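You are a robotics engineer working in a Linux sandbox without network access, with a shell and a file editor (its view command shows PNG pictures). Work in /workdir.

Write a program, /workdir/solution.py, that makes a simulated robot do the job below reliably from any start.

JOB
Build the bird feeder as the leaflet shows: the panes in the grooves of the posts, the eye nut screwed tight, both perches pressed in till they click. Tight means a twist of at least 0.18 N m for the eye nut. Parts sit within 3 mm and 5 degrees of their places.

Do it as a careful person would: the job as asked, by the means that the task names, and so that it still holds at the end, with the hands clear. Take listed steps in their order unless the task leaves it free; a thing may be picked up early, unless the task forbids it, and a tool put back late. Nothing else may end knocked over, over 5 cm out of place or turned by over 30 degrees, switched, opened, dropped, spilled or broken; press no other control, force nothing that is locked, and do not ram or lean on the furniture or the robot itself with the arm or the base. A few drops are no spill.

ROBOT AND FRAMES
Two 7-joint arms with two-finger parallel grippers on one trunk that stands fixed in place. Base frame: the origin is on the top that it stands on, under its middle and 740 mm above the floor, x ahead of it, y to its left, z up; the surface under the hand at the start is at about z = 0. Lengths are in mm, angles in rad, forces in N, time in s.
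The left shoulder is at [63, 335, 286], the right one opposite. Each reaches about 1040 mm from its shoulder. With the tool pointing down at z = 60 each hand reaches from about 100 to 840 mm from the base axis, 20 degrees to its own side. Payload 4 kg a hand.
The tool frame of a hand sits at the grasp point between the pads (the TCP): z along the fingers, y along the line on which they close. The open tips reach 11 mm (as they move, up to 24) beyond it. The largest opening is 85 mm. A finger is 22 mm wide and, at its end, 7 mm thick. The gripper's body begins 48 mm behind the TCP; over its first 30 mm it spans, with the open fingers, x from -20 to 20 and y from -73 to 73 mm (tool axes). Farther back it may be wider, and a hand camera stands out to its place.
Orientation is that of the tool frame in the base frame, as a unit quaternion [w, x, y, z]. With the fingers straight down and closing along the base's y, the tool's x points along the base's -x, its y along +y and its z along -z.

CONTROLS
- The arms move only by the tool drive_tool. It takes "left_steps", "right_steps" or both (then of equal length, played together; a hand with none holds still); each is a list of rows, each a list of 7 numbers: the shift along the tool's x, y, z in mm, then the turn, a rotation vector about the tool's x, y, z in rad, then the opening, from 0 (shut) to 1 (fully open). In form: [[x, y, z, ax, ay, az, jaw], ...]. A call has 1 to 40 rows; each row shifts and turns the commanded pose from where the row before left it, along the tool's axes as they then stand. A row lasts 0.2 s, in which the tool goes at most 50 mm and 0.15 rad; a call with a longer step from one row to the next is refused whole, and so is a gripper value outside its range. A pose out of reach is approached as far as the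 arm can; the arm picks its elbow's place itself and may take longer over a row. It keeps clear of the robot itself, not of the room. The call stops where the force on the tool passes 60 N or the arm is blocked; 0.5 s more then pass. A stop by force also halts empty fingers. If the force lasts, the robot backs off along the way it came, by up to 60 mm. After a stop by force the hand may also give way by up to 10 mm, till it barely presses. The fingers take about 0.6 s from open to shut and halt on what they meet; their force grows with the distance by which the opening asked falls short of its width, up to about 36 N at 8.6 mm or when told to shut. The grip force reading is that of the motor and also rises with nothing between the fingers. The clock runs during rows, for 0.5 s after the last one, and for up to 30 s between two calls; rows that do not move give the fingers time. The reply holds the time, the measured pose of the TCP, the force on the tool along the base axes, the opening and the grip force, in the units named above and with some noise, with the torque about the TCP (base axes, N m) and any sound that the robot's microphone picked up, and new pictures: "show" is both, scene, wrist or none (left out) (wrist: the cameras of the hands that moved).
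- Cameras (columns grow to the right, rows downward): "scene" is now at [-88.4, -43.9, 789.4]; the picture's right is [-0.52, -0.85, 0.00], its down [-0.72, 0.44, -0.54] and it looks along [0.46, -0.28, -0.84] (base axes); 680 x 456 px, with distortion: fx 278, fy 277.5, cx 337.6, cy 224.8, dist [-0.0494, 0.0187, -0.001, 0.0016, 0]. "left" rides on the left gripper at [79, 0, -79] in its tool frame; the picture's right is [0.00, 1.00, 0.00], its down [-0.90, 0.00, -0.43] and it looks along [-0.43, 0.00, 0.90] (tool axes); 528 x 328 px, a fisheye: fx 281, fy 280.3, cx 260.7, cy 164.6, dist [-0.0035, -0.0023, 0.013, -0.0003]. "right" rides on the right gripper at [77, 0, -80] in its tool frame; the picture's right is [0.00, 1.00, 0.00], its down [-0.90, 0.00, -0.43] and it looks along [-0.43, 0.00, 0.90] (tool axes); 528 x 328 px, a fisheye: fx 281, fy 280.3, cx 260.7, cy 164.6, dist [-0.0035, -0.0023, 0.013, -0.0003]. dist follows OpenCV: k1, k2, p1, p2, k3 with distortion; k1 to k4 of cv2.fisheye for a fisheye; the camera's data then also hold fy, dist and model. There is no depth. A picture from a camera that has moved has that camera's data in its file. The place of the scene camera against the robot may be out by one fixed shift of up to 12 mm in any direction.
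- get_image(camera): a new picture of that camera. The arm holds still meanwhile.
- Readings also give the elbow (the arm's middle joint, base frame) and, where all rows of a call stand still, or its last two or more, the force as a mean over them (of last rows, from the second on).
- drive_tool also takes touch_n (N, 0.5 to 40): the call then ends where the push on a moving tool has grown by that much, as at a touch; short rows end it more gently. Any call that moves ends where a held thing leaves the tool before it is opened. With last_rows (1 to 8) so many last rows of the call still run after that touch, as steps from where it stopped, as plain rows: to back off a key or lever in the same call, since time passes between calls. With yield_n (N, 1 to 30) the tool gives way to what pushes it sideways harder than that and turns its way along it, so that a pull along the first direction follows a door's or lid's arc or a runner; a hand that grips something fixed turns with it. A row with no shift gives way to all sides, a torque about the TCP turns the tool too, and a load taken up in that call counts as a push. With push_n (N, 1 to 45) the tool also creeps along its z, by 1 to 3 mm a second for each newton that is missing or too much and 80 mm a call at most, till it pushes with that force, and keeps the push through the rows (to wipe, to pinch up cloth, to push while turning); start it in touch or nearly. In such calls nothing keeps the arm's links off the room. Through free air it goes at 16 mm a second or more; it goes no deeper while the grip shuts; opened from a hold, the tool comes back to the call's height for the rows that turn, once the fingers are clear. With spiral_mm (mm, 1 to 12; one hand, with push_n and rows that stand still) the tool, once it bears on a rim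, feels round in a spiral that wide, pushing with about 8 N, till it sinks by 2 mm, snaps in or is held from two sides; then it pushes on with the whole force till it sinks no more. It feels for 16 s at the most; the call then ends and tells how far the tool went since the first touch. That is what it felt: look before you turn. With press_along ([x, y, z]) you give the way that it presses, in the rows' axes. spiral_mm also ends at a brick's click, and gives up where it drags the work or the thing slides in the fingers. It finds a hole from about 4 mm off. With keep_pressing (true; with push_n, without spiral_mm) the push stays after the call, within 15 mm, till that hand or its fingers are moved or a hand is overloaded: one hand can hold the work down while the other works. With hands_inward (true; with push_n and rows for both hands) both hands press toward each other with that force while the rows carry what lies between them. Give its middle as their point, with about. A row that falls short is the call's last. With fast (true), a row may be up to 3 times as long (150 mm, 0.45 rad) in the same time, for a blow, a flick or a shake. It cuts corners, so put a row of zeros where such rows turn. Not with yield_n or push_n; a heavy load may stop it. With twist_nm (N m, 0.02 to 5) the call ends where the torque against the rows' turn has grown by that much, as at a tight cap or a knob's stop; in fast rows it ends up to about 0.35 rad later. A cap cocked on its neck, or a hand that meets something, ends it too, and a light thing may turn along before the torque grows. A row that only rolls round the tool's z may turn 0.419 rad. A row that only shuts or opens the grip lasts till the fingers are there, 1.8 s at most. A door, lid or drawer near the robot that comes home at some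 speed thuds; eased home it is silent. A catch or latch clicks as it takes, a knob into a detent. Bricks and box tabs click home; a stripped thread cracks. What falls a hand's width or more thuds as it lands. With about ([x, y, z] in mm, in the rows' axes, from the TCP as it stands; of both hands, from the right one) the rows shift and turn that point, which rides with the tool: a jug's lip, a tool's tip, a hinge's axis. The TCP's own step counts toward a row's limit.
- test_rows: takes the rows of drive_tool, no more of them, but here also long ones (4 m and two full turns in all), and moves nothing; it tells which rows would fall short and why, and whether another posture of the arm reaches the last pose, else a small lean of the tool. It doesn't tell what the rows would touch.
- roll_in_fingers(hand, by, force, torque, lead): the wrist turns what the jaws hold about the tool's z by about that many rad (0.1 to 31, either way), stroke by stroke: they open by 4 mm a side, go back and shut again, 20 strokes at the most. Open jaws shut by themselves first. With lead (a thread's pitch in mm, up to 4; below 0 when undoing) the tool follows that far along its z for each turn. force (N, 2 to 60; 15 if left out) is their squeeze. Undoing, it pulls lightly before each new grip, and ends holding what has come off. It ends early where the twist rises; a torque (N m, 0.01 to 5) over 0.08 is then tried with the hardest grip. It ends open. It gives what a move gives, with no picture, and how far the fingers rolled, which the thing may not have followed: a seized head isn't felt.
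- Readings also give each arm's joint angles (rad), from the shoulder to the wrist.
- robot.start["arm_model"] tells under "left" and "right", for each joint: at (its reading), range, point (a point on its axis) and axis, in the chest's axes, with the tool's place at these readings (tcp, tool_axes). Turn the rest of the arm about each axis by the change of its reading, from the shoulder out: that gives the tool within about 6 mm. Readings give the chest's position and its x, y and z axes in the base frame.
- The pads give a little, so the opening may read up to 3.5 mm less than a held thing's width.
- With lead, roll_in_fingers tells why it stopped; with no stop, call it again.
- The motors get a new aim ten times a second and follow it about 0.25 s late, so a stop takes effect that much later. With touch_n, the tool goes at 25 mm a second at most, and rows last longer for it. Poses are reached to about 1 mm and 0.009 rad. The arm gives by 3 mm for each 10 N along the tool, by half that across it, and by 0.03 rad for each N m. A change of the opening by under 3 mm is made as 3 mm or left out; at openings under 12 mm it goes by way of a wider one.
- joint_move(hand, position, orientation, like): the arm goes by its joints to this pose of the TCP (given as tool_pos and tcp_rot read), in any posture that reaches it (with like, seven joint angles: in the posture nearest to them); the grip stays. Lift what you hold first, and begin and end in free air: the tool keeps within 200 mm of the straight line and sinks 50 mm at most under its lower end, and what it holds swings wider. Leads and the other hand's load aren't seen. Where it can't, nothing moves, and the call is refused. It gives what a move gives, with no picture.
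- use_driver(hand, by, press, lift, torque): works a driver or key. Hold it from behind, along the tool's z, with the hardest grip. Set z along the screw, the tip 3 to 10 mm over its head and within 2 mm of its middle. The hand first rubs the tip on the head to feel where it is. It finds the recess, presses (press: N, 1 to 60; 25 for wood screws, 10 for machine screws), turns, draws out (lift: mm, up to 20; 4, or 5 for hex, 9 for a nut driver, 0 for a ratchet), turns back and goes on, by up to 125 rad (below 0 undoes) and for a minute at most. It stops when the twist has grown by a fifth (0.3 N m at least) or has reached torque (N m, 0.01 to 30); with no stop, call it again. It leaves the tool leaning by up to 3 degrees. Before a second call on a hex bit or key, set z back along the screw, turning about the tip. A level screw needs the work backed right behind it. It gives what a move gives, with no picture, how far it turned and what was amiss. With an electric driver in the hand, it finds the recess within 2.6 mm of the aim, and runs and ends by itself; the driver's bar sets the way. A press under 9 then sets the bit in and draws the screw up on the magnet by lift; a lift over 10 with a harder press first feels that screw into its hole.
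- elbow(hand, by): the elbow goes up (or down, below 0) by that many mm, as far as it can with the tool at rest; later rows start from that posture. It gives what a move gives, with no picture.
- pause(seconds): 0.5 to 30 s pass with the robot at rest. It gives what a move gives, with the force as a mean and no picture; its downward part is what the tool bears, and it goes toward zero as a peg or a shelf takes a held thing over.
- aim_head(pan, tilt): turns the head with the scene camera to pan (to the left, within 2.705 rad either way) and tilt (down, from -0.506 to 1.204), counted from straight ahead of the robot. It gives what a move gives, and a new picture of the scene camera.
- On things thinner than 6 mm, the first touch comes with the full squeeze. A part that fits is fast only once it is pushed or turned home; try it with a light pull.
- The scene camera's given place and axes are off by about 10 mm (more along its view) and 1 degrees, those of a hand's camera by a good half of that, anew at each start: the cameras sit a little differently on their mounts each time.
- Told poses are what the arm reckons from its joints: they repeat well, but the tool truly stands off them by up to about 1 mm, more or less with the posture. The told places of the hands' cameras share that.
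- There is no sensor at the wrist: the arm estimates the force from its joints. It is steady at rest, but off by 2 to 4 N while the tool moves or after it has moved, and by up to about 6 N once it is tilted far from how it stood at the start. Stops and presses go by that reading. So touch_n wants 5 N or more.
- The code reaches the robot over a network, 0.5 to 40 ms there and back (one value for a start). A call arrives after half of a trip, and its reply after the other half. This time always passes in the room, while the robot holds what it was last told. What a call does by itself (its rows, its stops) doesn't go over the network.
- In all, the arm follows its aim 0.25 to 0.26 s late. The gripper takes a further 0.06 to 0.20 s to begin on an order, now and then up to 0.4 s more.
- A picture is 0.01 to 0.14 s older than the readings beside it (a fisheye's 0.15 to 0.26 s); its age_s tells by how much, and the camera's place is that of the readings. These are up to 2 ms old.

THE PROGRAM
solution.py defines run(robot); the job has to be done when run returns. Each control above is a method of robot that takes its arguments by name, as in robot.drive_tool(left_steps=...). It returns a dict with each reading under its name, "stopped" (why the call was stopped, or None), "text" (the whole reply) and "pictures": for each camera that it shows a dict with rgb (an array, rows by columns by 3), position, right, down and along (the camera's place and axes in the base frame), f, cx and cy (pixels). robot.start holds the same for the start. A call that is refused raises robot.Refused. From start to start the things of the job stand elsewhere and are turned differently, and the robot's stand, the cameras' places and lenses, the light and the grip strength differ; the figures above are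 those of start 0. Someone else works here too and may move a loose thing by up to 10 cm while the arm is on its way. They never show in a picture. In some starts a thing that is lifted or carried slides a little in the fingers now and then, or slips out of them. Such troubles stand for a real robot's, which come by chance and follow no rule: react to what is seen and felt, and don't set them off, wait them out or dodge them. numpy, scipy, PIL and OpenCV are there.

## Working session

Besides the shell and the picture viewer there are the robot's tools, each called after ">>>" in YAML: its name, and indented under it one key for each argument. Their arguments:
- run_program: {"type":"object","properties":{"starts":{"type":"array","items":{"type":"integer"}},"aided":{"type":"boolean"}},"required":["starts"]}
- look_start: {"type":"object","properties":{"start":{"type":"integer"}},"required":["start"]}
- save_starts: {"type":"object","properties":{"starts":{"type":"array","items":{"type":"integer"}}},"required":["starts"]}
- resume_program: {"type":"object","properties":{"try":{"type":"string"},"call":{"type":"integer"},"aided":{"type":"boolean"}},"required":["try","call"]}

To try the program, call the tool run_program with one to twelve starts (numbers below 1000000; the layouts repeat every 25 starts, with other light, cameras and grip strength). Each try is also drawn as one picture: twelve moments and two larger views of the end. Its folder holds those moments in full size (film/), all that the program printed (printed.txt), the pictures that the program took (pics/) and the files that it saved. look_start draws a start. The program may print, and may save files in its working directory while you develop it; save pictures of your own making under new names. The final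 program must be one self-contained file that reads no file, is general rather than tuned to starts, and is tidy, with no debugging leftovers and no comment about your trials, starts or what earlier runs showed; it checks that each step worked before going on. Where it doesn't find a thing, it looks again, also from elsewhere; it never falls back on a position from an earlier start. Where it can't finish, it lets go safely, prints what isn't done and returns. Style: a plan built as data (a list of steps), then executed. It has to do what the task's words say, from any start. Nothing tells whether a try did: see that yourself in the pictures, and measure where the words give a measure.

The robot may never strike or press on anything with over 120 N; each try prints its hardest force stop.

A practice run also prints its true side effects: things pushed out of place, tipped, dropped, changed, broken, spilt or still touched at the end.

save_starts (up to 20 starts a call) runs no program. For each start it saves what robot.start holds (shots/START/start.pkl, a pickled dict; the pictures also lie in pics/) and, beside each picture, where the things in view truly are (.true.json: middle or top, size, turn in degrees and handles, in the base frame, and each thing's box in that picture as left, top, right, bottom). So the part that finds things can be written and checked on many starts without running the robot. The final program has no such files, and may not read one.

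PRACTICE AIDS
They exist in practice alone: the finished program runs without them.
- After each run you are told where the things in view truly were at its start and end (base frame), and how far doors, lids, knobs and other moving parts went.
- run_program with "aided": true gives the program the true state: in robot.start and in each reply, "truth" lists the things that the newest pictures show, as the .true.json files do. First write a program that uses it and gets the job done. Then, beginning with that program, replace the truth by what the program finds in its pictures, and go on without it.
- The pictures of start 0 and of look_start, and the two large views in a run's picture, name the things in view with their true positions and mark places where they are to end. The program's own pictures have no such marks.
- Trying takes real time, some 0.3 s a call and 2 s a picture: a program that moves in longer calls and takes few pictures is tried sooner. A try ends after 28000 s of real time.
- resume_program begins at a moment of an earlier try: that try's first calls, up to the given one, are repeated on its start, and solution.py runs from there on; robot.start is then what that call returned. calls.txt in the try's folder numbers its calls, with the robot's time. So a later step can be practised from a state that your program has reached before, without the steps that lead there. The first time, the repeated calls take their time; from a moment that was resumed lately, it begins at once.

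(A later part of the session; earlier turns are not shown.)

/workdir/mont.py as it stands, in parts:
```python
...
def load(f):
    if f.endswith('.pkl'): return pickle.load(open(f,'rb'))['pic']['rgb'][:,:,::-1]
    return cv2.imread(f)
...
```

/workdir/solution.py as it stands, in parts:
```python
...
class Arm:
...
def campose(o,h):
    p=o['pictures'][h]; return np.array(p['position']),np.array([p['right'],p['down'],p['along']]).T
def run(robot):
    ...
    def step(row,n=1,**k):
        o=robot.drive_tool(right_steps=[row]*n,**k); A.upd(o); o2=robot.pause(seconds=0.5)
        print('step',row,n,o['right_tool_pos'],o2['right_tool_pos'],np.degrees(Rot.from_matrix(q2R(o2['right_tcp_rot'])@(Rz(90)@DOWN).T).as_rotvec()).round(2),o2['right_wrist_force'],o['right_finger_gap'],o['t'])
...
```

View /workdir/v/a.png

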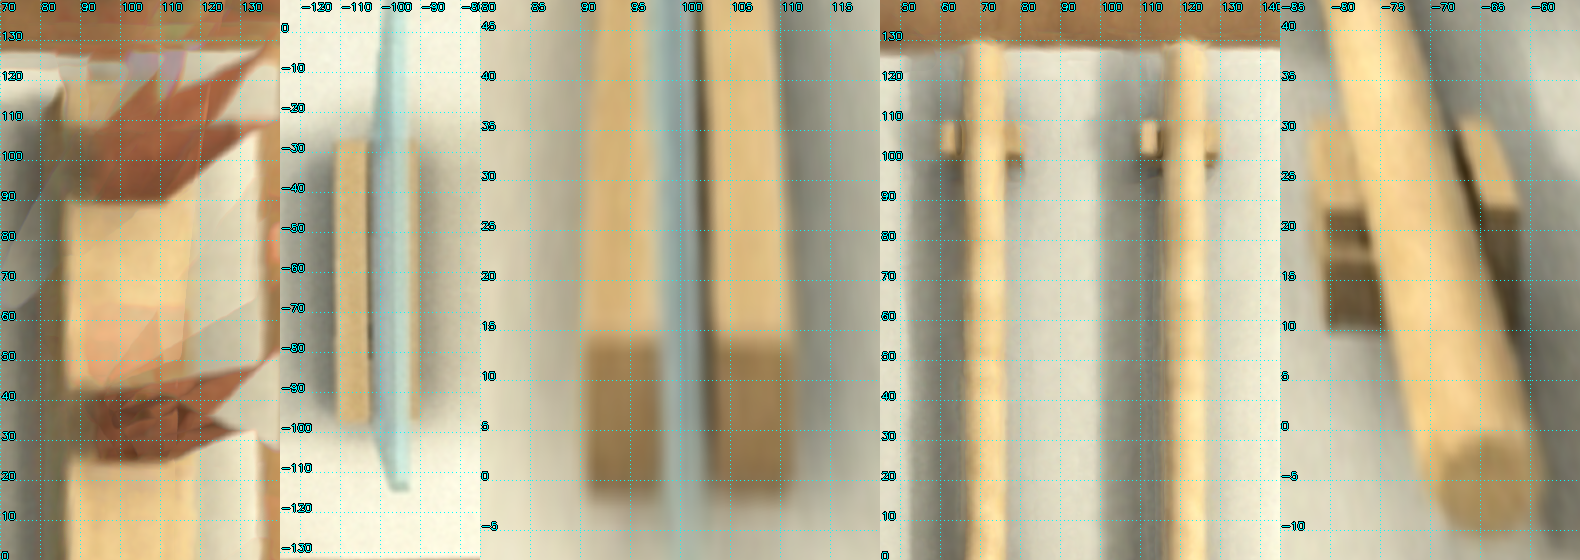

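```bash
cd /workdir; mkdir -p src
cat > src/10_geometry.py <<'E'
"""Builds the bird feeder of the leaflet with the right arm, guided by its hand camera.

Lengths are in mm. A pose is a 4 x 4 matrix; angles given to helpers are in degrees.
"""
import itertools

import cv2
import numpy as np
from scipy.optimize import least_squares
from scipy.spatial import ConvexHull, cKDTree
from scipy.spatial.transform import Rotation


# ---------------------------------------------------------------- poses

def shift(x=0.0, y=0.0, z=0.0):
    pose = np.eye(4)
    pose[:3, 3] = x, y, z
    return pose


def turn(axis, degrees):
    pose = np.eye(4)
    pose[:3, :3] = Rotation.from_euler(axis, degrees, degrees=True).as_matrix()
    return pose


def twist(step):
    """The pose of a shift (mm) and a rotation vector (rad)."""
    pose = shift(*step[:3])
    pose[:3, :3] = cv2.Rodrigues(np.array(step[3:6], float))[0]
    return pose


def untwist(pose):
    return np.r_[pose[:3, 3], Rotation.from_matrix(pose[:3, :3]).as_rotvec()]


def inv(pose):
    out = np.eye(4)
    out[:3, :3] = pose[:3, :3].T
    out[:3, 3] = -pose[:3, 3] @ pose[:3, :3]
    return out


def apply(pose, points):
    return np.asarray(points, float) @ pose[:3, :3].T + pose[:3, 3]


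def unit(vectors):
    return vectors / (np.linalg.norm(vectors, axis=-1, keepdims=True) + 1e-12)


def wrap(degrees, period=360.0):
    return (degrees + period / 2) % period - period / 2


def heading(vector):
    return np.degrees(np.arctan2(vector[1], vector[0]))


def angle_between(a, b):
    return np.degrees(np.arccos(np.clip(unit(a) @ unit(b), -1, 1)))


def blend(a, b, share):
    """The pose part of the way from a to b: straight in place, even in turn."""
    pose = a @ twist(np.r_[0, 0, 0, share * untwist(inv(a) @ b)[3:]])
    pose[:3, 3] = a[:3, 3] + share * (b[:3, 3] - a[:3, 3])
    return pose


def raised(pose, by):
    return shift(z=by) @ pose


DOWN = turn("y", 180)
UP = np.array([0.0, 0.0, 1.0])


# ---------------------------------------------------------------- shapes

def block(x, y, z):
    return np.array(list(itertools.product(x, y, z)), float)


def square(half, z):
    return np.array([(half, half, z), (-half, half, z), (-half, -half, z), (half, -half, z)], float)


def circle(radius, z, count=16):
    a = np.arange(count) * 2 * np.pi / count
    return np.c_[radius * np.cos(a), radius * np.sin(a), np.full(count, float(z))]


class Shape:
    """Convex solids, which hide and collide, and marks: points on lines that show in a picture.

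    A mark with a radius lies on the middle line of a round bar and stands for one side of its outline.
    """

    def __init__(self, spacing=3.0):
        self.spacing = spacing
        self.solids, self.balls = [], []
        self.skin = np.zeros((0, 3))
        self.marks = np.zeros((0, 8))

    def solid(self, *corners, skin=7.0):
        corners = np.vstack(corners)
        hull = ConvexHull(corners)
        _, first = np.unique(hull.equations.round(4), axis=0, return_index=True)
        self.solids.append(hull.equations[first])
        middle = (corners.min(0) + corners.max(0)) / 2
        self.balls.append((middle, np.linalg.norm(corners - middle, axis=1).max()))
        points = []
        for a, b, c in corners[hull.simplices]:
            n = int(max(map(np.linalg.norm, (a - b, b - c, c - a))) / skin) + 1
            i, j = np.triu_indices(n + 1)
            points.append(a + np.outer(i, b - a) / n + np.outer(j - i, c - a) / n)
        points = np.vstack([corners] + points)
        _, first = np.unique(np.round(points / (0.8 * skin)), axis=0, return_index=True)
        self.skin = np.vstack([self.skin, corners, points[first]])
        return self

    def _mark(self, points, tangents, radius):
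        for side in {radius, -radius}:
            label = self.marks[-1, 7] + 1 if len(self.marks) else 0
            rows = np.c_[points, np.broadcast_to(tangents, points.shape),
                         np.full(len(points), side), np.full(len(points), label)]
            self.marks = np.vstack([self.marks, rows])
        return self

    def line(self, a, b, radius=0.0):
        a, b = np.array(a, float), np.array(b, float)
        length = np.linalg.norm(b - a)
        n = int(np.clip(length / self.spacing + 0.3, 1, 12 + length / (3 * self.spacing)))
        margin = min(0.5, 1.2 / length)
        shares = margin + (1 - 2 * margin) * (np.arange(n) + 0.5) / n
        return self._mark(a + np.outer(shares, b - a), unit(b - a), radius)

    def loop(self, corners):
        for a, b in zip(corners, np.roll(corners, -1, axis=0)):
            self.line(a, b)
        return self

    def ring(self, radius, pose, thickness=0.0, count=24):
        points = circle(radius, 0, count)
        return self._mark(apply(pose, points), unit(np.cross(UP, points)) @ pose[:3, :3].T, thickness)

    def prism(self, low, high):
        """A solid between two outlines, with all its edges marked."""
        self.solid(low, high).loop(low).loop(high)
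        for a, b in zip(low, high):
            self.line(a, b)
        return self

    def box(self, x, y, z):
        corners = block(x, y, z)
        return self.prism(corners[[0, 2, 6, 4]], corners[[1, 3, 7, 5]])

    def distance(self, points, within=40.0):
        """How far the nearest of the points is from the solids; it never tells too much."""
        best = within
        for planes, (middle, radius) in zip(self.solids, self.balls):
            near = points[np.sum((points - middle) ** 2, axis=1) < (radius + max(best, 0)) ** 2]
            if len(near):
                best = min(best, (near @ planes[:, :3].T + planes[:, 3]).max(1).min())
        return best

    def hides(self, eye, points, grow):
        """Which points are hidden from the eye by the solids, grown by so much."""
        hidden = np.zeros(len(points), bool)
        rays = points - eye
        ways = unit(rays)
        for planes, (middle, radius) in zip(self.solids, self.balls):
            along = ways @ (middle - eye)
            near = np.flatnonzero(np.sum((middle - eye) ** 2) - along ** 2 < (radius + 2 * abs(grow)) ** 2)
            if not len(near):
                continue
            rate = rays[near] @ planes[:, :3].T
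            rate[np.abs(rate) < 1e-9] = 1e-9
            cut = (grow - planes[:, :3] @ eye - planes[:, 3]) / rate
            enter = np.where(rate < 0, cut, 0).max(1).clip(0)
            leave = np.where(rate > 0, cut, 1).min(1).clip(None, 1)
            hidden[near] |= enter < leave
        return hidden
E
cat > src/20_parts.py <<'E'


# ---------------------------------------------------------------- the kit

DECK, RAIL_TOP, WALL_TOP, ROD_TOP, ROD_RADIUS = 18.0, 33.0, 30.0, 201.0, 3.0
SOCKET_AT, SOCKET_HALF = 46.0, 6.0
NOTCH_AT, NOTCH_HALF, NOTCH_FLOOR, RAIL_AT = 108.0, 5.3, 22.0, 70.0
POST_LENGTH, POST_HALF, TENON, TENON_HALF, GROOVE_HALF, GROOVE_DEPTH = 131.0, 9.0, 12.0, 5.7, 2.0, 4.0
PANE_HALF, PANE_HEIGHT, PANE_THICK = 40.5, 100.0, 3.0
CONE_RADIUS, CONE_SKIRT, CONE_HEIGHT, NECK_RADIUS, BORE = 30.0, 22.0, 40.0, 9.0, 4.25
ROOF_HALF, ROOF_EAVE, KNOB_FOOT, KNOB_HALF, ROOF_HEIGHT = 82.0, 4.0, 44.0, 18.0, 68.0
NUT_RADIUS, EYE_AT, EYE_RADIUS, EYE_WIRE = 10.0, 25.0, 11.5, 2.5
PERCH_HALF, PERCH_RADIUS = 82.0, 5.0
BOARD_TOP = 8.0
SIDES = (-1, 1)


def floor_shape():
    """The rod stands on the origin; the rails run along x."""
    shape = Shape(4.0)
    inner, outer = NOTCH_AT - NOTCH_HALF, NOTCH_AT + NOTCH_HALF
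    shape.solid(block((-75, 75), (-65, 65), (0, DECK)), skin=12)
    shape.solid(circle(ROD_RADIUS, DECK, 8), circle(ROD_RADIUS, ROD_TOP, 8), skin=4)
    shape.line((0, 0, ROD_TOP - 20), (0, 0, ROD_TOP - 2), ROD_RADIUS)
    for side in SIDES:
        y = (side * (RAIL_AT - 5), side * (RAIL_AT + 5))
        shape.solid(block((-122, 122), y, (0, NOTCH_FLOOR)))
        shape.solid(block((side * 75, side * 83), (-65, 65), (0, WALL_TOP)))
        for x in ((-122, -outer), (-inner, inner), (outer, 122)):
            shape.solid(block(x, y, (NOTCH_FLOOR - 1, RAIL_TOP)))
            shape.loop(block(x, y, (RAIL_TOP,))[[0, 1, 3, 2]])
        for x in (75, 83):
            shape.line((side * x, -62, WALL_TOP), (side * x, 62, WALL_TOP))
        for other in SIDES:
            shape.loop(square(SOCKET_HALF, DECK) + (side * SOCKET_AT, other * SOCKET_AT, 0))
    return shape


def post_shape():
    """The foot of the tenon is the origin; the grooves face +x and +y."""
    shape = Shape(3.0)
    h, g, deep = POST_HALF, GROOVE_HALF, POST_HALF - GROOVE_DEPTH
    shape.solid(square(h, TENON), square(h, POST_LENGTH)).solid(square(TENON_HALF, 0), square(TENON_HALF, TENON + 1))
    outline = [(-h, -h), (h, -h), (h, -g), (deep, -g), (deep, g), (h, g),
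               (h, h), (g, h), (g, deep), (-g, deep), (-g, h), (-h, h)]
    shape.loop(np.array([(x, y, POST_LENGTH) for x, y in outline]))
    shape.loop(np.array([(x, y, TENON) for x, y in outline]))
    for x, y in outline:
        if h in (abs(x), abs(y)):
            shape.line((x, y, TENON + 2), (x, y, POST_LENGTH))
    return shape.loop(square(TENON_HALF, 0))


def pane_shape():
    """The middle of the lower edge is the origin; y is across the glass."""
    return Shape(4.0).box((-PANE_HALF, PANE_HALF), (-PANE_THICK / 2, PANE_THICK / 2), (0, PANE_HEIGHT))


def cone_shape():
    shape = Shape(2.5)
    shape.solid(circle(CONE_RADIUS, 0), circle(CONE_RADIUS, 2), circle(NECK_RADIUS, CONE_SKIRT))
    shape.solid(circle(NECK_RADIUS, CONE_SKIRT - 1), circle(NECK_RADIUS, CONE_HEIGHT))
    shape.ring(CONE_RADIUS, shift(), count=48).ring(CONE_RADIUS, shift(z=2), count=48)
    shape.ring(NECK_RADIUS, shift(z=CONE_HEIGHT)).ring(BORE, shift(z=CONE_HEIGHT), count=16)
    return shape.line((0, 0, CONE_SKIRT + 2), (0, 0, CONE_HEIGHT), NECK_RADIUS)


def roof_shape():
    shape = Shape(5.0)
    eave, foot = square(ROOF_HALF, ROOF_EAVE), square(KNOB_HALF, KNOB_FOOT)
    shape.solid(square(ROOF_HALF, 0), eave, foot).loop(square(ROOF_HALF, 0)).loop(eave)
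    shape.prism(foot, square(KNOB_HALF, ROOF_HEIGHT - 2)).ring(3.6, shift(z=ROOF_HEIGHT), count=12)
    for a, b in zip(eave, foot):
        shape.line(a, b)
    return shape


def nut_shape():
    """The eye stands in the plane of x and z."""
    shape = Shape(2.0)
    shape.solid(circle(NUT_RADIUS, 0), circle(NUT_RADIUS, 6), circle(6, 13))
    eye = shift(z=EYE_AT) @ turn("x", 90)
    middles = apply(eye, circle(EYE_RADIUS, 0, 8))
    for a, b in zip(middles, np.roll(middles, 1, axis=0)):
        bead = block((-1.6, 1.6), (-2.2, 2.2), (-1.6, 1.6))
        shape.solid(a + bead * (0.6, 1, 0.6), b + bead * (0.6, 1, 0.6))
    shape.ring(EYE_RADIUS, eye, EYE_WIRE, 32).ring(NUT_RADIUS, shift()).ring(NUT_RADIUS, shift(z=6))
    return shape.line((0, 0, 0), (0, 0, 6), NUT_RADIUS)


def perch_shape():
    """It lies along x, about the origin."""
    shape = Shape(3.0)
    ends = [shift(x=side * PERCH_HALF) @ turn("y", 90) for side in SIDES]
    shape.solid(*(apply(end, circle(PERCH_RADIUS, 0, 12)) for end in ends), skin=5)
    for end in ends:
        shape.ring(PERCH_RADIUS, end, count=14)
    return shape.line((-PERCH_HALF, 0, 0), (PERCH_HALF, 0, 0), PERCH_RADIUS)


def fingertip(gap):
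    """How far the tips reach beyond the grasp point at this opening."""
    return np.sqrt(57.2 ** 2 - (gap / 2 - 4.9) ** 2) - 32.4


def hand_shape(gap):
    """The gripper with its camera and the wrist, in the tool frame."""
    shape = Shape()
    half, tip = gap / 2, fingertip(gap)
    knuckle = (62 + 0.3 * gap - 0.0027 * gap ** 2, -64 - 0.27 * gap)
    for s in SIDES:
        shape.solid(block((-11, 11), (s * half, s * (half + 7)), (tip - 38, tip)), skin=4)
        shape.solid(block((-8, 8), (s * (half + 6), s * (half + 13.5)), (tip - 42, tip - 7)), skin=4)
        heel = [(half + 1, tip - 39), (half + 27, tip - 42), (half + 32, tip - 47)]
        shape.solid([(x, s * y, z) for x in (-14, 14) for y, z in
                     heel + [knuckle, (knuckle[0] - 4, knuckle[1] - 7), (34, -93), (8, -76)]])
        shape.solid([(x, s * y, z) for x in (-20, 20) for y, z in
                     [(half + 1, tip - 41), (half + 15, tip - 43), (20, -80), (7, -76)]])
    shape.solid(block((-20, 20), (-25, 25), (-48,)), block((-20, 20), (-42, 42), (-80, -102)))
    shape.solid(circle(39, -100, 12), circle(47, -190, 12), circle(47, -340, 12), skin=11)
    shape.solid([(x, y, z) for y in (-16, 16) for x, z in ((68, -94), (90, -83), (99, -104), (77, -115))])
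    shape.solid([(x, y, z) for y in (-7, 7) for x, z in ((36, -118), (36, -126), (72, -103), (74, -110))])
    shape.solid(block((35, 74), (-47, 47), (-140, -167)), skin=10)
    return shape.solid(block((-62, -36), (-20, 20), (-83, -118)), skin=10)


FLOOR, POST, PANE = floor_shape(), post_shape(), pane_shape()
CONE, ROOF, NUT, PERCH = cone_shape(), roof_shape(), nut_shape(), perch_shape()
HANDS = {}


def hand(gap):
    gap = int(np.clip(round(gap / 2) * 2, 0, 86))
    if gap not in HANDS:
        HANDS[gap] = hand_shape(gap)
    return HANDS[gap]
E
cat > src/30_vision.py <<'E'


# ---------------------------------------------------------------- pictures

TCP_IN_CAMERA = np.array([[0, 1, 0, 0.24], [-0.9027, 0, -0.4303, 35.14], [-0.4303, 0, 0.9027, 105.14], [0, 0, 0, 1]])


class View:
    """A picture of a hand's fisheye camera. The mount holds the error of the camera's told place."""

    def __init__(self, picture, tool, gap, mount):
        self.rgb = np.asarray(picture["rgb"], np.float32)
        self.smooth = cv2.GaussianBlur(self.rgb, (0, 0), 0.6)
        self.told = shift(*picture["position"])
        axes = np.array([picture[key] for key in ("right", "down", "along")]).T
        self.told[:3, :3] = Rotation.from_matrix(axes).as_matrix()
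        self.focal = np.array([picture["f"], picture["fy"]])
        self.centre = np.array([picture["cx"], picture["cy"]])
        self.lens = np.array(picture["dist"])
        self.size = np.array(self.rgb.shape[1::-1])
        self.tool, self.gap, self.mount = tool, gap, mount

    @property
    def camera(self):
        return self.told @ twist(self.mount)

    def _spread(self, angle):
        k, a = self.lens, angle ** 2
        return 1 + a * (k[0] + a * (k[1] + a * (k[2] + a * k[3])))

    def project(self, points, camera=None):
        local = apply(inv(self.camera if camera is None else camera), points)
        off = np.hypot(local[..., 0], local[..., 1]) + 1e-9
        angle = np.arctan2(off, local[..., 2])
        return local[..., :2] * (angle * self._spread(angle) / off)[..., None] * self.focal + self.centre

    def rays(self, pixels):
        flat = (np.asarray(pixels, float) - self.centre) / self.focal
        seen = np.linalg.norm(flat, axis=-1) + 1e-9
        angle = seen
        for _ in range(6):
            angle = seen / self._spread(angle)
        local = np.concatenate([flat * (np.sin(angle) / seen)[..., None], np.cos(angle)[..., None]], axis=-1)
        return local @ self.camera[:3, :3].T

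    def inside(self, pixels, margin=4):
        return np.all((pixels > margin) & (pixels < self.size - 1 - margin), axis=-1)

    def hidden(self, points, others):
        eye = self.camera[:3, 3]
        out = np.zeros(len(points), bool)
        for shape, pose, grow in [(fingers(self.gap), self.tool, 1.0)] + [(*other, 0.5) for other in others]:
            back = inv(pose)
            out |= shape.hides(apply(back, eye), apply(back, points), grow)
        return out

    def outline(self, shape, pose, others=()):
        """The marks of a shape that this picture shows: their places on it, pixels, normals and labels."""
        eye = apply(inv(pose), self.camera[:3, 3])
        points, tangents, radii, labels = np.split(shape.marks, [3, 6, 7], axis=1)
        sight = eye - points
        sight -= tangents * np.sum(sight * tangents, axis=1, keepdims=True)
        lean = (radii / (np.linalg.norm(sight, axis=1, keepdims=True) + 1e-9)).clip(-1, 1)
        points = points + radii * (unit(np.cross(tangents, sight)) * np.sqrt(1 - lean ** 2) + unit(sight) * lean)
        pixels = self.project(apply(pose, points))
        run = self.project(apply(pose, points + 0.1 * tangents)) - pixels
        scale = 0.1 * self.focal[0] / np.linalg.norm(points - eye, axis=1)
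        keep = self.inside(pixels) & (np.linalg.norm(run, axis=1) > 0.12 * scale)
        keep[keep] = ~shape.hides(eye, points[keep], -0.12)
        keep[keep] = ~self.hidden(apply(pose, points[keep]), others)
        return points[keep], pixels[keep], unit(run[keep])[:, ::-1] * (1, -1), labels[keep, 0]

    def edges(self, pixels, normals, reach):
        """How far along its normal the likeliest edge lies from each pixel, and how clear it is (0 to 1)."""
        steps = np.arange(-reach - 1.0, reach + 1.01, 0.5)
        line = pixels[:, None] + steps[:, None] * normals[:, None]
        sideways = normals[:, None, ::-1] * (1, -1)
        colours = sum(cv2.remap(self.smooth, (line + side * sideways).astype(np.float32), None, cv2.INTER_CUBIC,
                                borderMode=cv2.BORDER_REPLICATE) for side in (-1, 0, 1)) / 3
        slope = np.linalg.norm(colours[:, 2:] - colours[:, :-2], axis=2)
        before, here, after = slope[:, :-2], slope[:, 1:-1], slope[:, 2:]
        steps = steps[2:-2]
        merit = np.sqrt(here) * (here >= before) * (here > after) * np.exp(-0.5 * (steps / (0.7 * reach)) ** 2)
        rows, best = np.arange(len(pixels)), merit.argmax(1)
        a, b, c = before[rows, best], here[rows, best], after[rows, best]
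        offset = steps[best] + 0.25 * ((c - a) / np.maximum(2 * b - a - c, 1e-6)).clip(-1, 1)
        return offset, ((b - 3.0) / 12.0).clip(0, 1) * (merit.max(1) > 0)


FINGERS = {}


def fingers(gap):
    """The part of the hand that its own camera sees."""
    whole = hand(gap)
    if whole not in FINGERS:
        FINGERS[whole] = Shape()
        FINGERS[whole].solids, FINGERS[whole].balls = whole.solids[:9], whole.balls[:9]
    return FINGERS[whole]


def crowding(pixels, normals, labels):
    """For each mark, the distance across to the nearest other line that runs beside it."""
    room = np.full(len(pixels), 9.0)
    i, j = cKDTree(pixels).query_pairs(12.0, output_type="ndarray").T
    beside = (labels[i] != labels[j]) & (np.abs(np.sum(normals[i] * normals[j], axis=1)) > 0.95)
    i, j = i[beside], j[beside]
    across = np.abs(np.sum((pixels[i] - pixels[j]) * normals[i], axis=1))
    apart = across > 0.15
    np.minimum.at(room, np.r_[i[apart], j[apart]], np.r_[across[apart], across[apart]])
    return room


def match(view, shape, pose, others, reach):
    """Pairs the marks of a shape with edges in a picture: points, edge pixels, normals and weights."""
    points, pixels, normals, labels = view.outline(shape, pose, others)
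    if not len(points):
        return points, pixels, normals, np.zeros(0), np.zeros(0)
    offset, clear = view.edges(pixels, normals, reach)
    apart = ((crowding(pixels, normals, labels) - 1.0) / 2.5).clip(0.3, 1)
    per_line = np.bincount(labels.astype(int))[labels.astype(int)]
    weight = clear * apart * (1 + per_line / 6.0) ** -0.5
    return points, pixels + offset[:, None] * normals, normals, weight, (np.abs(offset) < 1.2) * (clear > 0.15)


def solve(residuals, start, slack, softness):
    """Robust least squares about zero; slack is how far each unknown may be expected from it."""
    x = start.copy()
    for _ in range(3):
        r = residuals(x)
        steps = np.diag(slack.clip(None, 1.0) * 1e-3)
        jacobian = np.array([(residuals(x + step)[0] - r[0]) / step.sum() for step in steps]).T
        weight = r[1] ** 2 / (1 + (r[0] / softness) ** 2) / 0.4 ** 2
        normal = jacobian.T @ (jacobian * weight[:, None]) + np.diag(slack ** -2.0)
        x = x - np.linalg.solve(normal, jacobian.T @ (weight * r[0]) + x / slack ** 2)
    return x


def fit(shape, pose, views, slack, others=(), reaches=(5, 3, 2, 1.5), pivot=None, mount=None):
    """Refines a pose on the edges in some pictures; returns it and the share of its marks that were found.

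    The slack (mm, then degrees) holds along the axes of the pivot, a pose that is the shape's own if left out.
    With a mount, that is refined too, in place.
    """
    pivot = pose if pivot is None else pivot
    rest = inv(pivot) @ pose
    slack = np.r_[slack[:3], np.radians(slack[3:])] + 1e-4
    x = np.zeros(6)
    if mount is not None:
        slack, x = np.r_[slack, 8, 8, 8, 0.015, 0.015, 0.015], np.r_[x, mount]
    found = np.zeros(0)
    for reach in reaches:
        pairs = [(view, *match(view, shape, pivot @ twist(x) @ rest, others, reach)) for view in views]
        found = np.concatenate([pair[5] for pair in pairs])
        weights = np.concatenate([pair[4] for pair in pairs])

        def residuals(x):
            trial = pivot @ twist(x) @ rest
            return np.concatenate([
                np.sum((view.project(apply(trial, points), None if mount is None else view.told @ twist(x[6:]))
                        - edges) * normals, axis=1) for view, points, edges, normals, _, _ in pairs]), weights

        x = solve(residuals, x, slack, 0.3 * reach)
        if mount is not None:
            mount[:] = x[6:]
    return pivot @ twist(x) @ rest, found.sum() / max(len(found), 12)
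E
cat > dev.py <<'E'
import glob,pickle,os,sys,time
_src=''.join(open(f).read() for f in sorted(glob.glob('/workdir/src/[1-8]*.py')))
exec(compile(_src,'SRC','exec'))
np.set_printoptions(precision=2,suppress=True,linewidth=170)
def ld(f): return pickle.load(open(f,'rb'))
def oldview(f,mount):
    d=ld(f); T=shift(*d['p']); T[:3,:3]=d['R']; return View(d['pic'],T,d['gap'],mount)
def show(view,items,sc=3,crop=True,reach=1.5,pad=12):
    im=cv2.resize(view.rgb[:,:,::-1].clip(0,255).astype(np.uint8),None,fx=sc,fy=sc,interpolation=cv2.INTER_CUBIC); al=[]
    for i,(sh,po) in enumerate(items):
        P,px,n,l=view.outline(sh,po,items[:i]+items[i+1:])
        if not len(px): continue
        off,cl=view.edges(px,n,reach); al.append(px)
        for p,o,c in zip(px,off,cl):
            cv2.circle(im,tuple(int(round(a*16)) for a in (p+.5)*sc-.5),20,(0,255,0) if abs(o)<.5 and c>.15 else (0,255,255) if abs(o)<1.2 and c>.15 else (255,0,255),-1,cv2.LINE_AA,4)
    if crop and al:
        a=np.vstack(al); lo=((a.min(0)-pad).clip(0)*sc).astype(int); hi=((a.max(0)+pad)*sc).astype(int); im=im[lo[1]:hi[1],lo[0]:hi[0]]
    return im
def sheet(ims,out='/workdir/v/a.png',W=1600):
    rows=[];cur=[]
    for im in ims:
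        if cur and sum(i.shape[1] for i in cur)+im.shape[1]>W: rows.append(cur);cur=[]
        cur.append(im[:,:W])
    rows.append(cur)
    R=[]
    for r in rows:
        h=max(i.shape[0] for i in r); x=np.hstack([np.pad(i,((0,h-i.shape[0]),(0,0),(0,0))) for i in r]); R.append(x)
    w=max(x.shape[1] for x in R)
    cv2.imwrite(out,np.vstack([np.pad(x,((0,0),(0,w-x.shape[1]),(0,0))) for x in R]))
def ps(T): return '%s rpy %s'%(T[:3,3].round(2),Rotation.from_matrix(T[:3,:3]).as_euler('xyz',degrees=True).round(2))
E
cat > t1.py <<'E'
from dev import *
D='runs/006_start0/'
M={h:np.load(f'delta0_{h}.npy') for h in 'LR'}
V=lambda s:[oldview(D+n+'.pkl',M[n[0]]) for n in s.split()]
F=shift(517,-238)@turn('z',-7)
for s in ['R17 R18 R19 R20','R17 R18 R19 R20 R00 R01 R02 R03 R04 R07','L00 L01 L02 L03 L04 L05 L06 L07 L11']:
    t=time.time();T,q=fit(FLOOR,F,V(s),(5,5,0.3,0,0,3),mount=M[s[0]]); print(s,ps(T),q,M[s[0]]*[1,1,1,100,100,100],time.time()-t)
    for v in V(s):
        T1,q=fit(FLOOR,T,[v],(5,5,0,0,0,3)); print('   ',(T1[:3,3]-T[:3,3])[:2],round(heading(T1[:3,0])-heading(T[:3,0]),2),round(q,2),end='')
    print()
pickle.dump((M,T),open('cal0.pkl','wb'))
sheet([show(v,[(FLOOR,T)]) for v in V('L01 L06 L11')])
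E
python3 t1.py
```

```text
R17 R18 R19 R20 [ 516.13 -238.6    -0.02] rpy [-0.   0.  -7.1] 0.9940273037542662 [-0.04  0.25 -8.45  0.24  0.33 -0.47] 0.11322522163391113
    [-0.1  0. ] -0.04 1.0    [0.02 0.11] -0.03 0.99    [ 0.15 -0.09] 0.05 0.99    [-0.07 -0.11] -0.01 0.99
R17 R18 R19 R20 R00 R01 R02 R03 R04 R07 [ 516.11 -238.5    -0.31] rpy [-0.    0.   -7.12] 0.9869087837837838 [ 0.23  0.28 -7.85  0.29  0.27 -0.46] 0.22217345237731934
    [-0.17  0.02] -0.03 1.0    [-0.02 -0.01] -0.03 0.99    [ 0.23 -0.17] 0.04 0.99    [-0.04 -0.07] 0.01 0.99    [-0.2   0.12] -0.03 0.99    [0.34 0.07] -0.12 0.99    [-0.2  -0.01] -0.07 0.97    [-0.19 -0.08] 0.03 0.99    [-0.08  0.35] -0.05 0.97    [0.38 0.26] -0.01 0.99
L00 L01 L02 L03 L04 L05 L06 L07 L11 [ 516.93 -237.63   -0.16] rpy [-0.    0.   -7.11] 0.986480777355302 [ 1.53  9.17  2.71  0.36 -0.42  0.28] 0.17920780181884766
    [-0.16  0.05] 0.02 0.99    [0.06 0.07] 0.03 1.0    [ 0.01 -0.01] 0.03 1.0    [0.05 0.12] -0.01 0.99    [-0.03 -0.07] 0.04 0.99    [0.07 0.1 ] -0.02 0.98    [-0.07 -0.08] -0.01 1.0    [ 0.06 -0.26] -0.11 0.92    [ 0.   -0.12] -0.04 0.99
```

View /workdir/v/a.png

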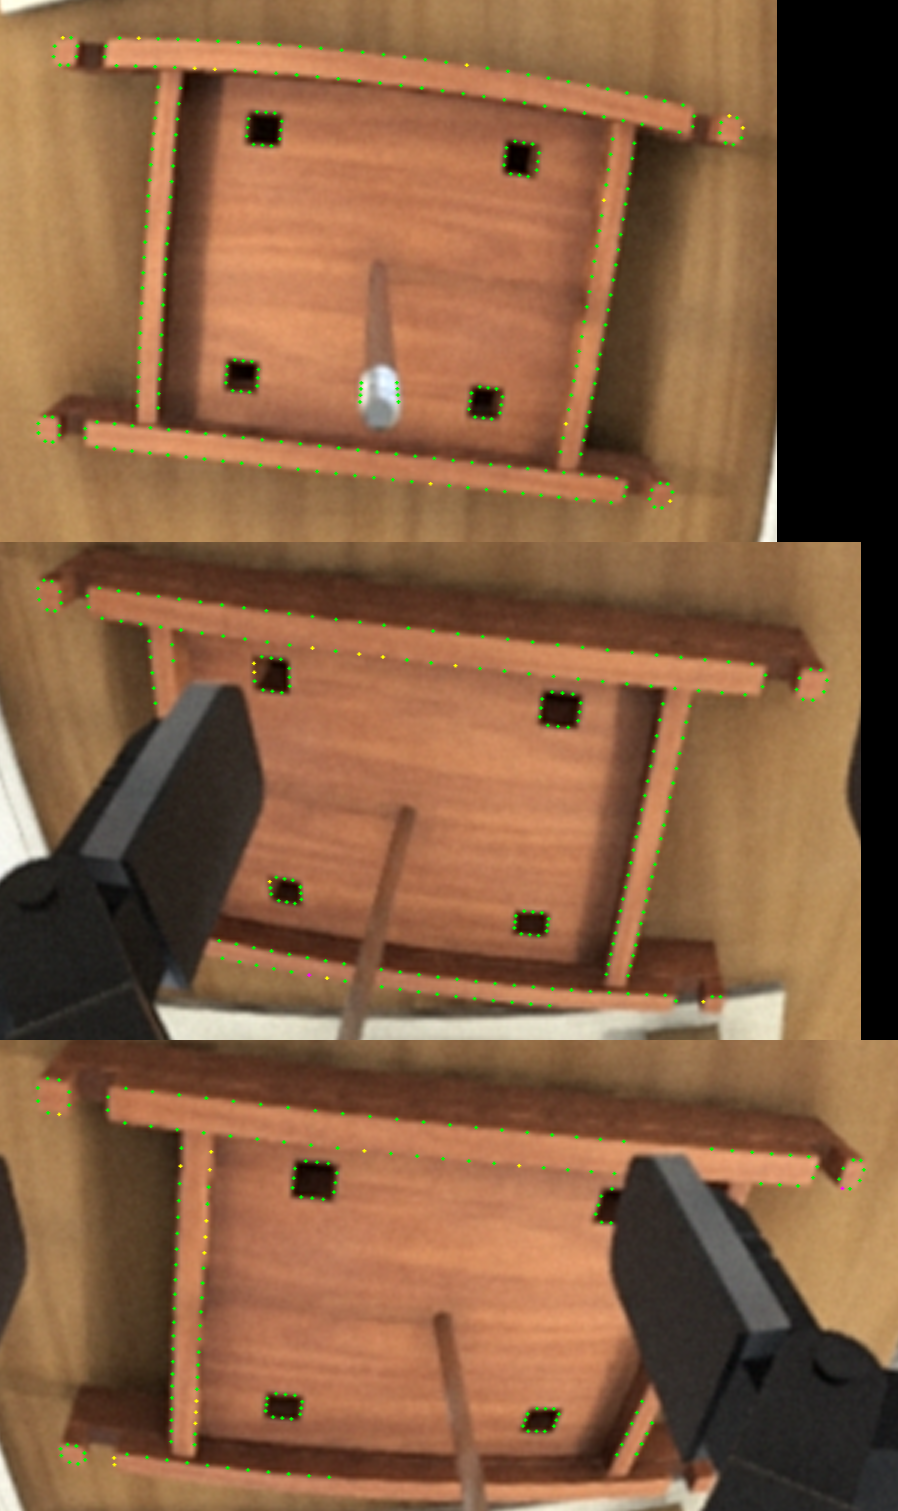

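```bash
cd /workdir; cat > t2.py <<'E'
from dev import *
import dev
D='runs/006_start0/'
M,F=ld('cal0.pkl')
V=lambda s:[oldview(D+n+'.pkl',M[n[0]]) for n in s.split()]
def resid(sh,T,views,others=(),reach=1.5):
    "mean 3D offset of each marked line, found from all views"
    rows={}
    for v in views:
        P,px,n,l=v.outline(sh,T,others)
        if not len(P): continue
        off,cl=v.edges(px,n,reach); cr=crowding(px,n,l)
        J=np.stack([np.sum((v.project(apply(T,P+0.01*e))-px)*n,1)/0.01 for e in np.eye(3)],1)
        for k in np.flatnonzero((cl>.5)&(cr>2.5)): rows.setdefault(int(l[k]),[]).append(np.r_[J[k],off[k],P[k]])
    for l,r in sorted(rows.items()):
        r=np.array(r)
        if len(r)<8: continue
        m=sh.marks[sh.marks[:,7]==l]
        if np.ptp(m[:,3:6],axis=0).max()>.5:   # ring: radial and axial
            c=m[:,:3].mean(0); ax=np.linalg.svd(m[:,:3]-c)[2][2]; rad=unit(r[:,4:7]-c); A=np.c_[np.sum(r[:,:3]*rad,1),r[:,:3]@abs(ax)]
            d=np.linalg.solve(A.T@A+.5*np.eye(2),A.T@r[:,3]); print('  ring',c,'R',np.linalg.norm(m[0,:3]-c).round(2),m[0,6],'dR,dz',d,len(r)); continue
        A=r[:,:3]; d=np.linalg.solve(A.T@A+1.5*np.eye(3),A.T@r[:,3])
        if m[0,6]: print('  tube',m[:,:3].mean(0),m[0,6],d,len(r))
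        else: print('  line',m[:,:3].mean(0),abs(m[0,3:6]).round(1),'d',d,len(r))
if __name__=='__main__':
    print('floor'); 
    import io,contextlib
    b=io.StringIO()
    with contextlib.redirect_stdout(b): resid(FLOOR,F,V('L00 L01 L02 L03 L04 L05 L06 L07 L08 L09 L10 L11'))
    print('\n'.join(b.getvalue().split('\n')[:23]))
    LV=V('L12 L13 L14 L15 L16 L17 L18 L19 L20 L21 L22 L23 L24 L25 L26 L27 L28'); ims=[]
    W={'cone':(CONE,shift(637,-11,8)),'roof':(ROOF,shift(474,121,8)@turn('z',89)),'nut':(NUT,shift(502,-20,8)@turn('z',89)),'perch':(PERCH,shift(605,124,21)@turn('z',89))}
    for k,(sh,T) in W.items():
        o=[w for n,w in W.items() if n!=k]
        T,q=fit(sh,T,LV,(3,3,0.01 if k!='perch' else 1,0,0,3 if k!='cone' else 0),o,reaches=(3,2,1.5)); print(k,ps(T),q); W[k]=(sh,T)
        b=io.StringIO()
        with contextlib.redirect_stdout(b): resid(sh,T,LV,o,2.5)
        L=b.getvalue().split('\n'); print('\n'.join(L if k!='roof' else L[::2]))
    sheet([show(v,[W[k]],4) for v,k in zip(V('L14 L16 L17 L23 L22'),['cone','nut','nut','nut','cone'])][:4]+[show(V('L25')[0],[W['roof']],2)])
E
python3 t2.py
```

```text
floor
  tube [  0.   0. 190.] 3.0 [ 0.07  0.27 -0.  ] 24
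  tube [  0.   0. 190.] -3.0 [0.   0.01 0.  ] 23
  line [-122.  -70.   33.] [0. 1. 0.] d [ 0.17  0.   -0.11] 16
  line [-117.65  -75.     33.  ] [1. 0. 0.] d [-0.    0.18  0.06] 14
  line [-113.3  -70.    33. ] [0. 1. 0.] d [-0.07  0.   -0.19] 18
  line [-117.65  -65.     33.  ] [1. 0. 0.] d [-0.   -0.09 -0.2 ] 14
  line [-102.7  -70.    33. ] [0. 1. 0.] d [ 0.22  0.   -0.6 ] 17
  line [  0. -75.  33.] [1. 0. 0.] d [ 0.    0.21 -0.03] 223
  line [102.7 -70.   33. ] [0. 1. 0.] d [-0.08  0.    0.18] 18
  line [ -0. -65.  33.] [1. 0. 0.] d [-0.   -0.01 -0.32] 250
  line [113.3 -70.   33. ] [0. 1. 0.] d [-0.   -0.    0.07] 19
  line [117.65 -75.    33.  ] [1. 0. 0.] d [ 0.    0.13 -0.18] 13
  line [122. -70.  33.] [0. 1. 0.] d [-0.09  0.   -0.54] 18
  line [117.65 -65.    33.  ] [1. 0. 0.] d [-0.    0.06 -0.23] 16
  line [-75.  -0.  30.] [0. 1. 0.] d [ 0.18  0.   -0.25] 239
  line [-83.  -0.  30.] [0. 1. 0.] d [-0.05  0.   -0.19] 242
  line [-46. -40.  18.] [1. 0. 0.] d [-0.   -0.04  0.02] 34
  line [-52. -46.  18.] [0. 1. 0.] d [0.01 0.   0.19] 35
  line [-46. -52.  18.] [1. 0. 0.] d [ 0.   -0.08 -0.05] 33
  line [-40. -46.  18.] [0. 1. 0.] d [-0.04 -0.   -0.01] 33
  line [-46.  52.  18.] [1. 0. 0.] d [-0.   -0.06 -0.07] 27
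  line [-52.  46.  18.] [0. 1. 0.] d [ 0.13 -0.    0.18] 30
  line [-46.  40.  18.] [1. 0. 0.] d [ 0.   -0.01  0.06] 30
cone [637.46 -11.38   8.  ] rpy [ 0.  0. -0.] 0.8870748299319728
  ring [-0. -0.  0.] R 30.0 0.0 dR,dz [-0.16  0.2 ] 9
  ring [-0. -0.  2.] R 30.0 0.0 dR,dz [ 0.42 -0.05] 100
  ring [-0. -0. 40.] R 9.0 0.0 dR,dz [-0.38 -0.46] 201
  ring [-0.  0. 40.] R 4.25 0.0 dR,dz [-0.07  0.25] 181
  tube [ 0.  0. 32.] 9.0 [ 0.29  0.17 -0.  ] 21
  tube [ 0.  0. 32.] -9.0 [-0.4  -0.62  0.  ] 22

roof [473.22 121.13   8.  ] rpy [-0.    0.   89.16] 0.46284134116833736
  line [-82.  -0.   0.] [0. 1. 0.] d [-0.37  0.    0.01] 41
  line [82.  0.  0.] [0. 1. 0.] d [-0.15 -0.    0.09] 22
  line [-82.  -0.   4.] [0. 1. 0.] d [-0.66 -0.    0.25] 155
  line [82.  0.  4.] [0. 1. 0.] d [ 1.18 -0.    3.47] 105
  line [  0. -18.  44.] [1. 0. 0.] d [0.   0.79 1.47] 37
  line [-18.   0.  66.] [0. 1. 0.] d [ 0.83 -0.    0.21] 45
  line [18.  0. 66.] [0. 1. 0.] d [-0.97  0.    0.1 ] 41
  line [ 18. -18.  55.] [0. 0. 1.] d [-0.82  0.15 -0.  ] 10
  line [50. 50. 24.] [0.6 0.6 0.4] d [-0.57  0.61  0.06] 22
  line [-50. -50.  24.] [0.6 0.6 0.4] d [-0.1  -0.21  0.49] 106

nut [501.46 -19.91   8.  ] rpy [ 0.   -0.   86.52] 0.7585492227979275
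  ring [-0. -0. 25.] R 11.5 2.5 dR,dz [-0.41 -0.23] 178
  ring [-0. -0. 25.] R 11.5 -2.5 dR,dz [-0.53  0.02] 138
  ring [-0.  0.  0.] R 10.0 0.0 dR,dz [-0.25  0.09] 63
  ring [-0.  0.  6.] R 10.0 0.0 dR,dz [-0.15  1.54] 87

perch [604.96 124.32  20.93] rpy [-0.   -0.   89.05] 0.850613154960981
  ring [-82.   0.   0.] R 5.0 0.0 dR,dz [-0.63  0.05] 111
  ring [82.  0.  0.] R 5.0 0.0 dR,dz [-0.45 -0.22] 69
  tube [-0.  0.  0.] -5.0 [ 0.   -0.23 -0.11] 311
  tube [-0.  0.  0.] 5.0 [-0.    0.18  0.41] 294
```

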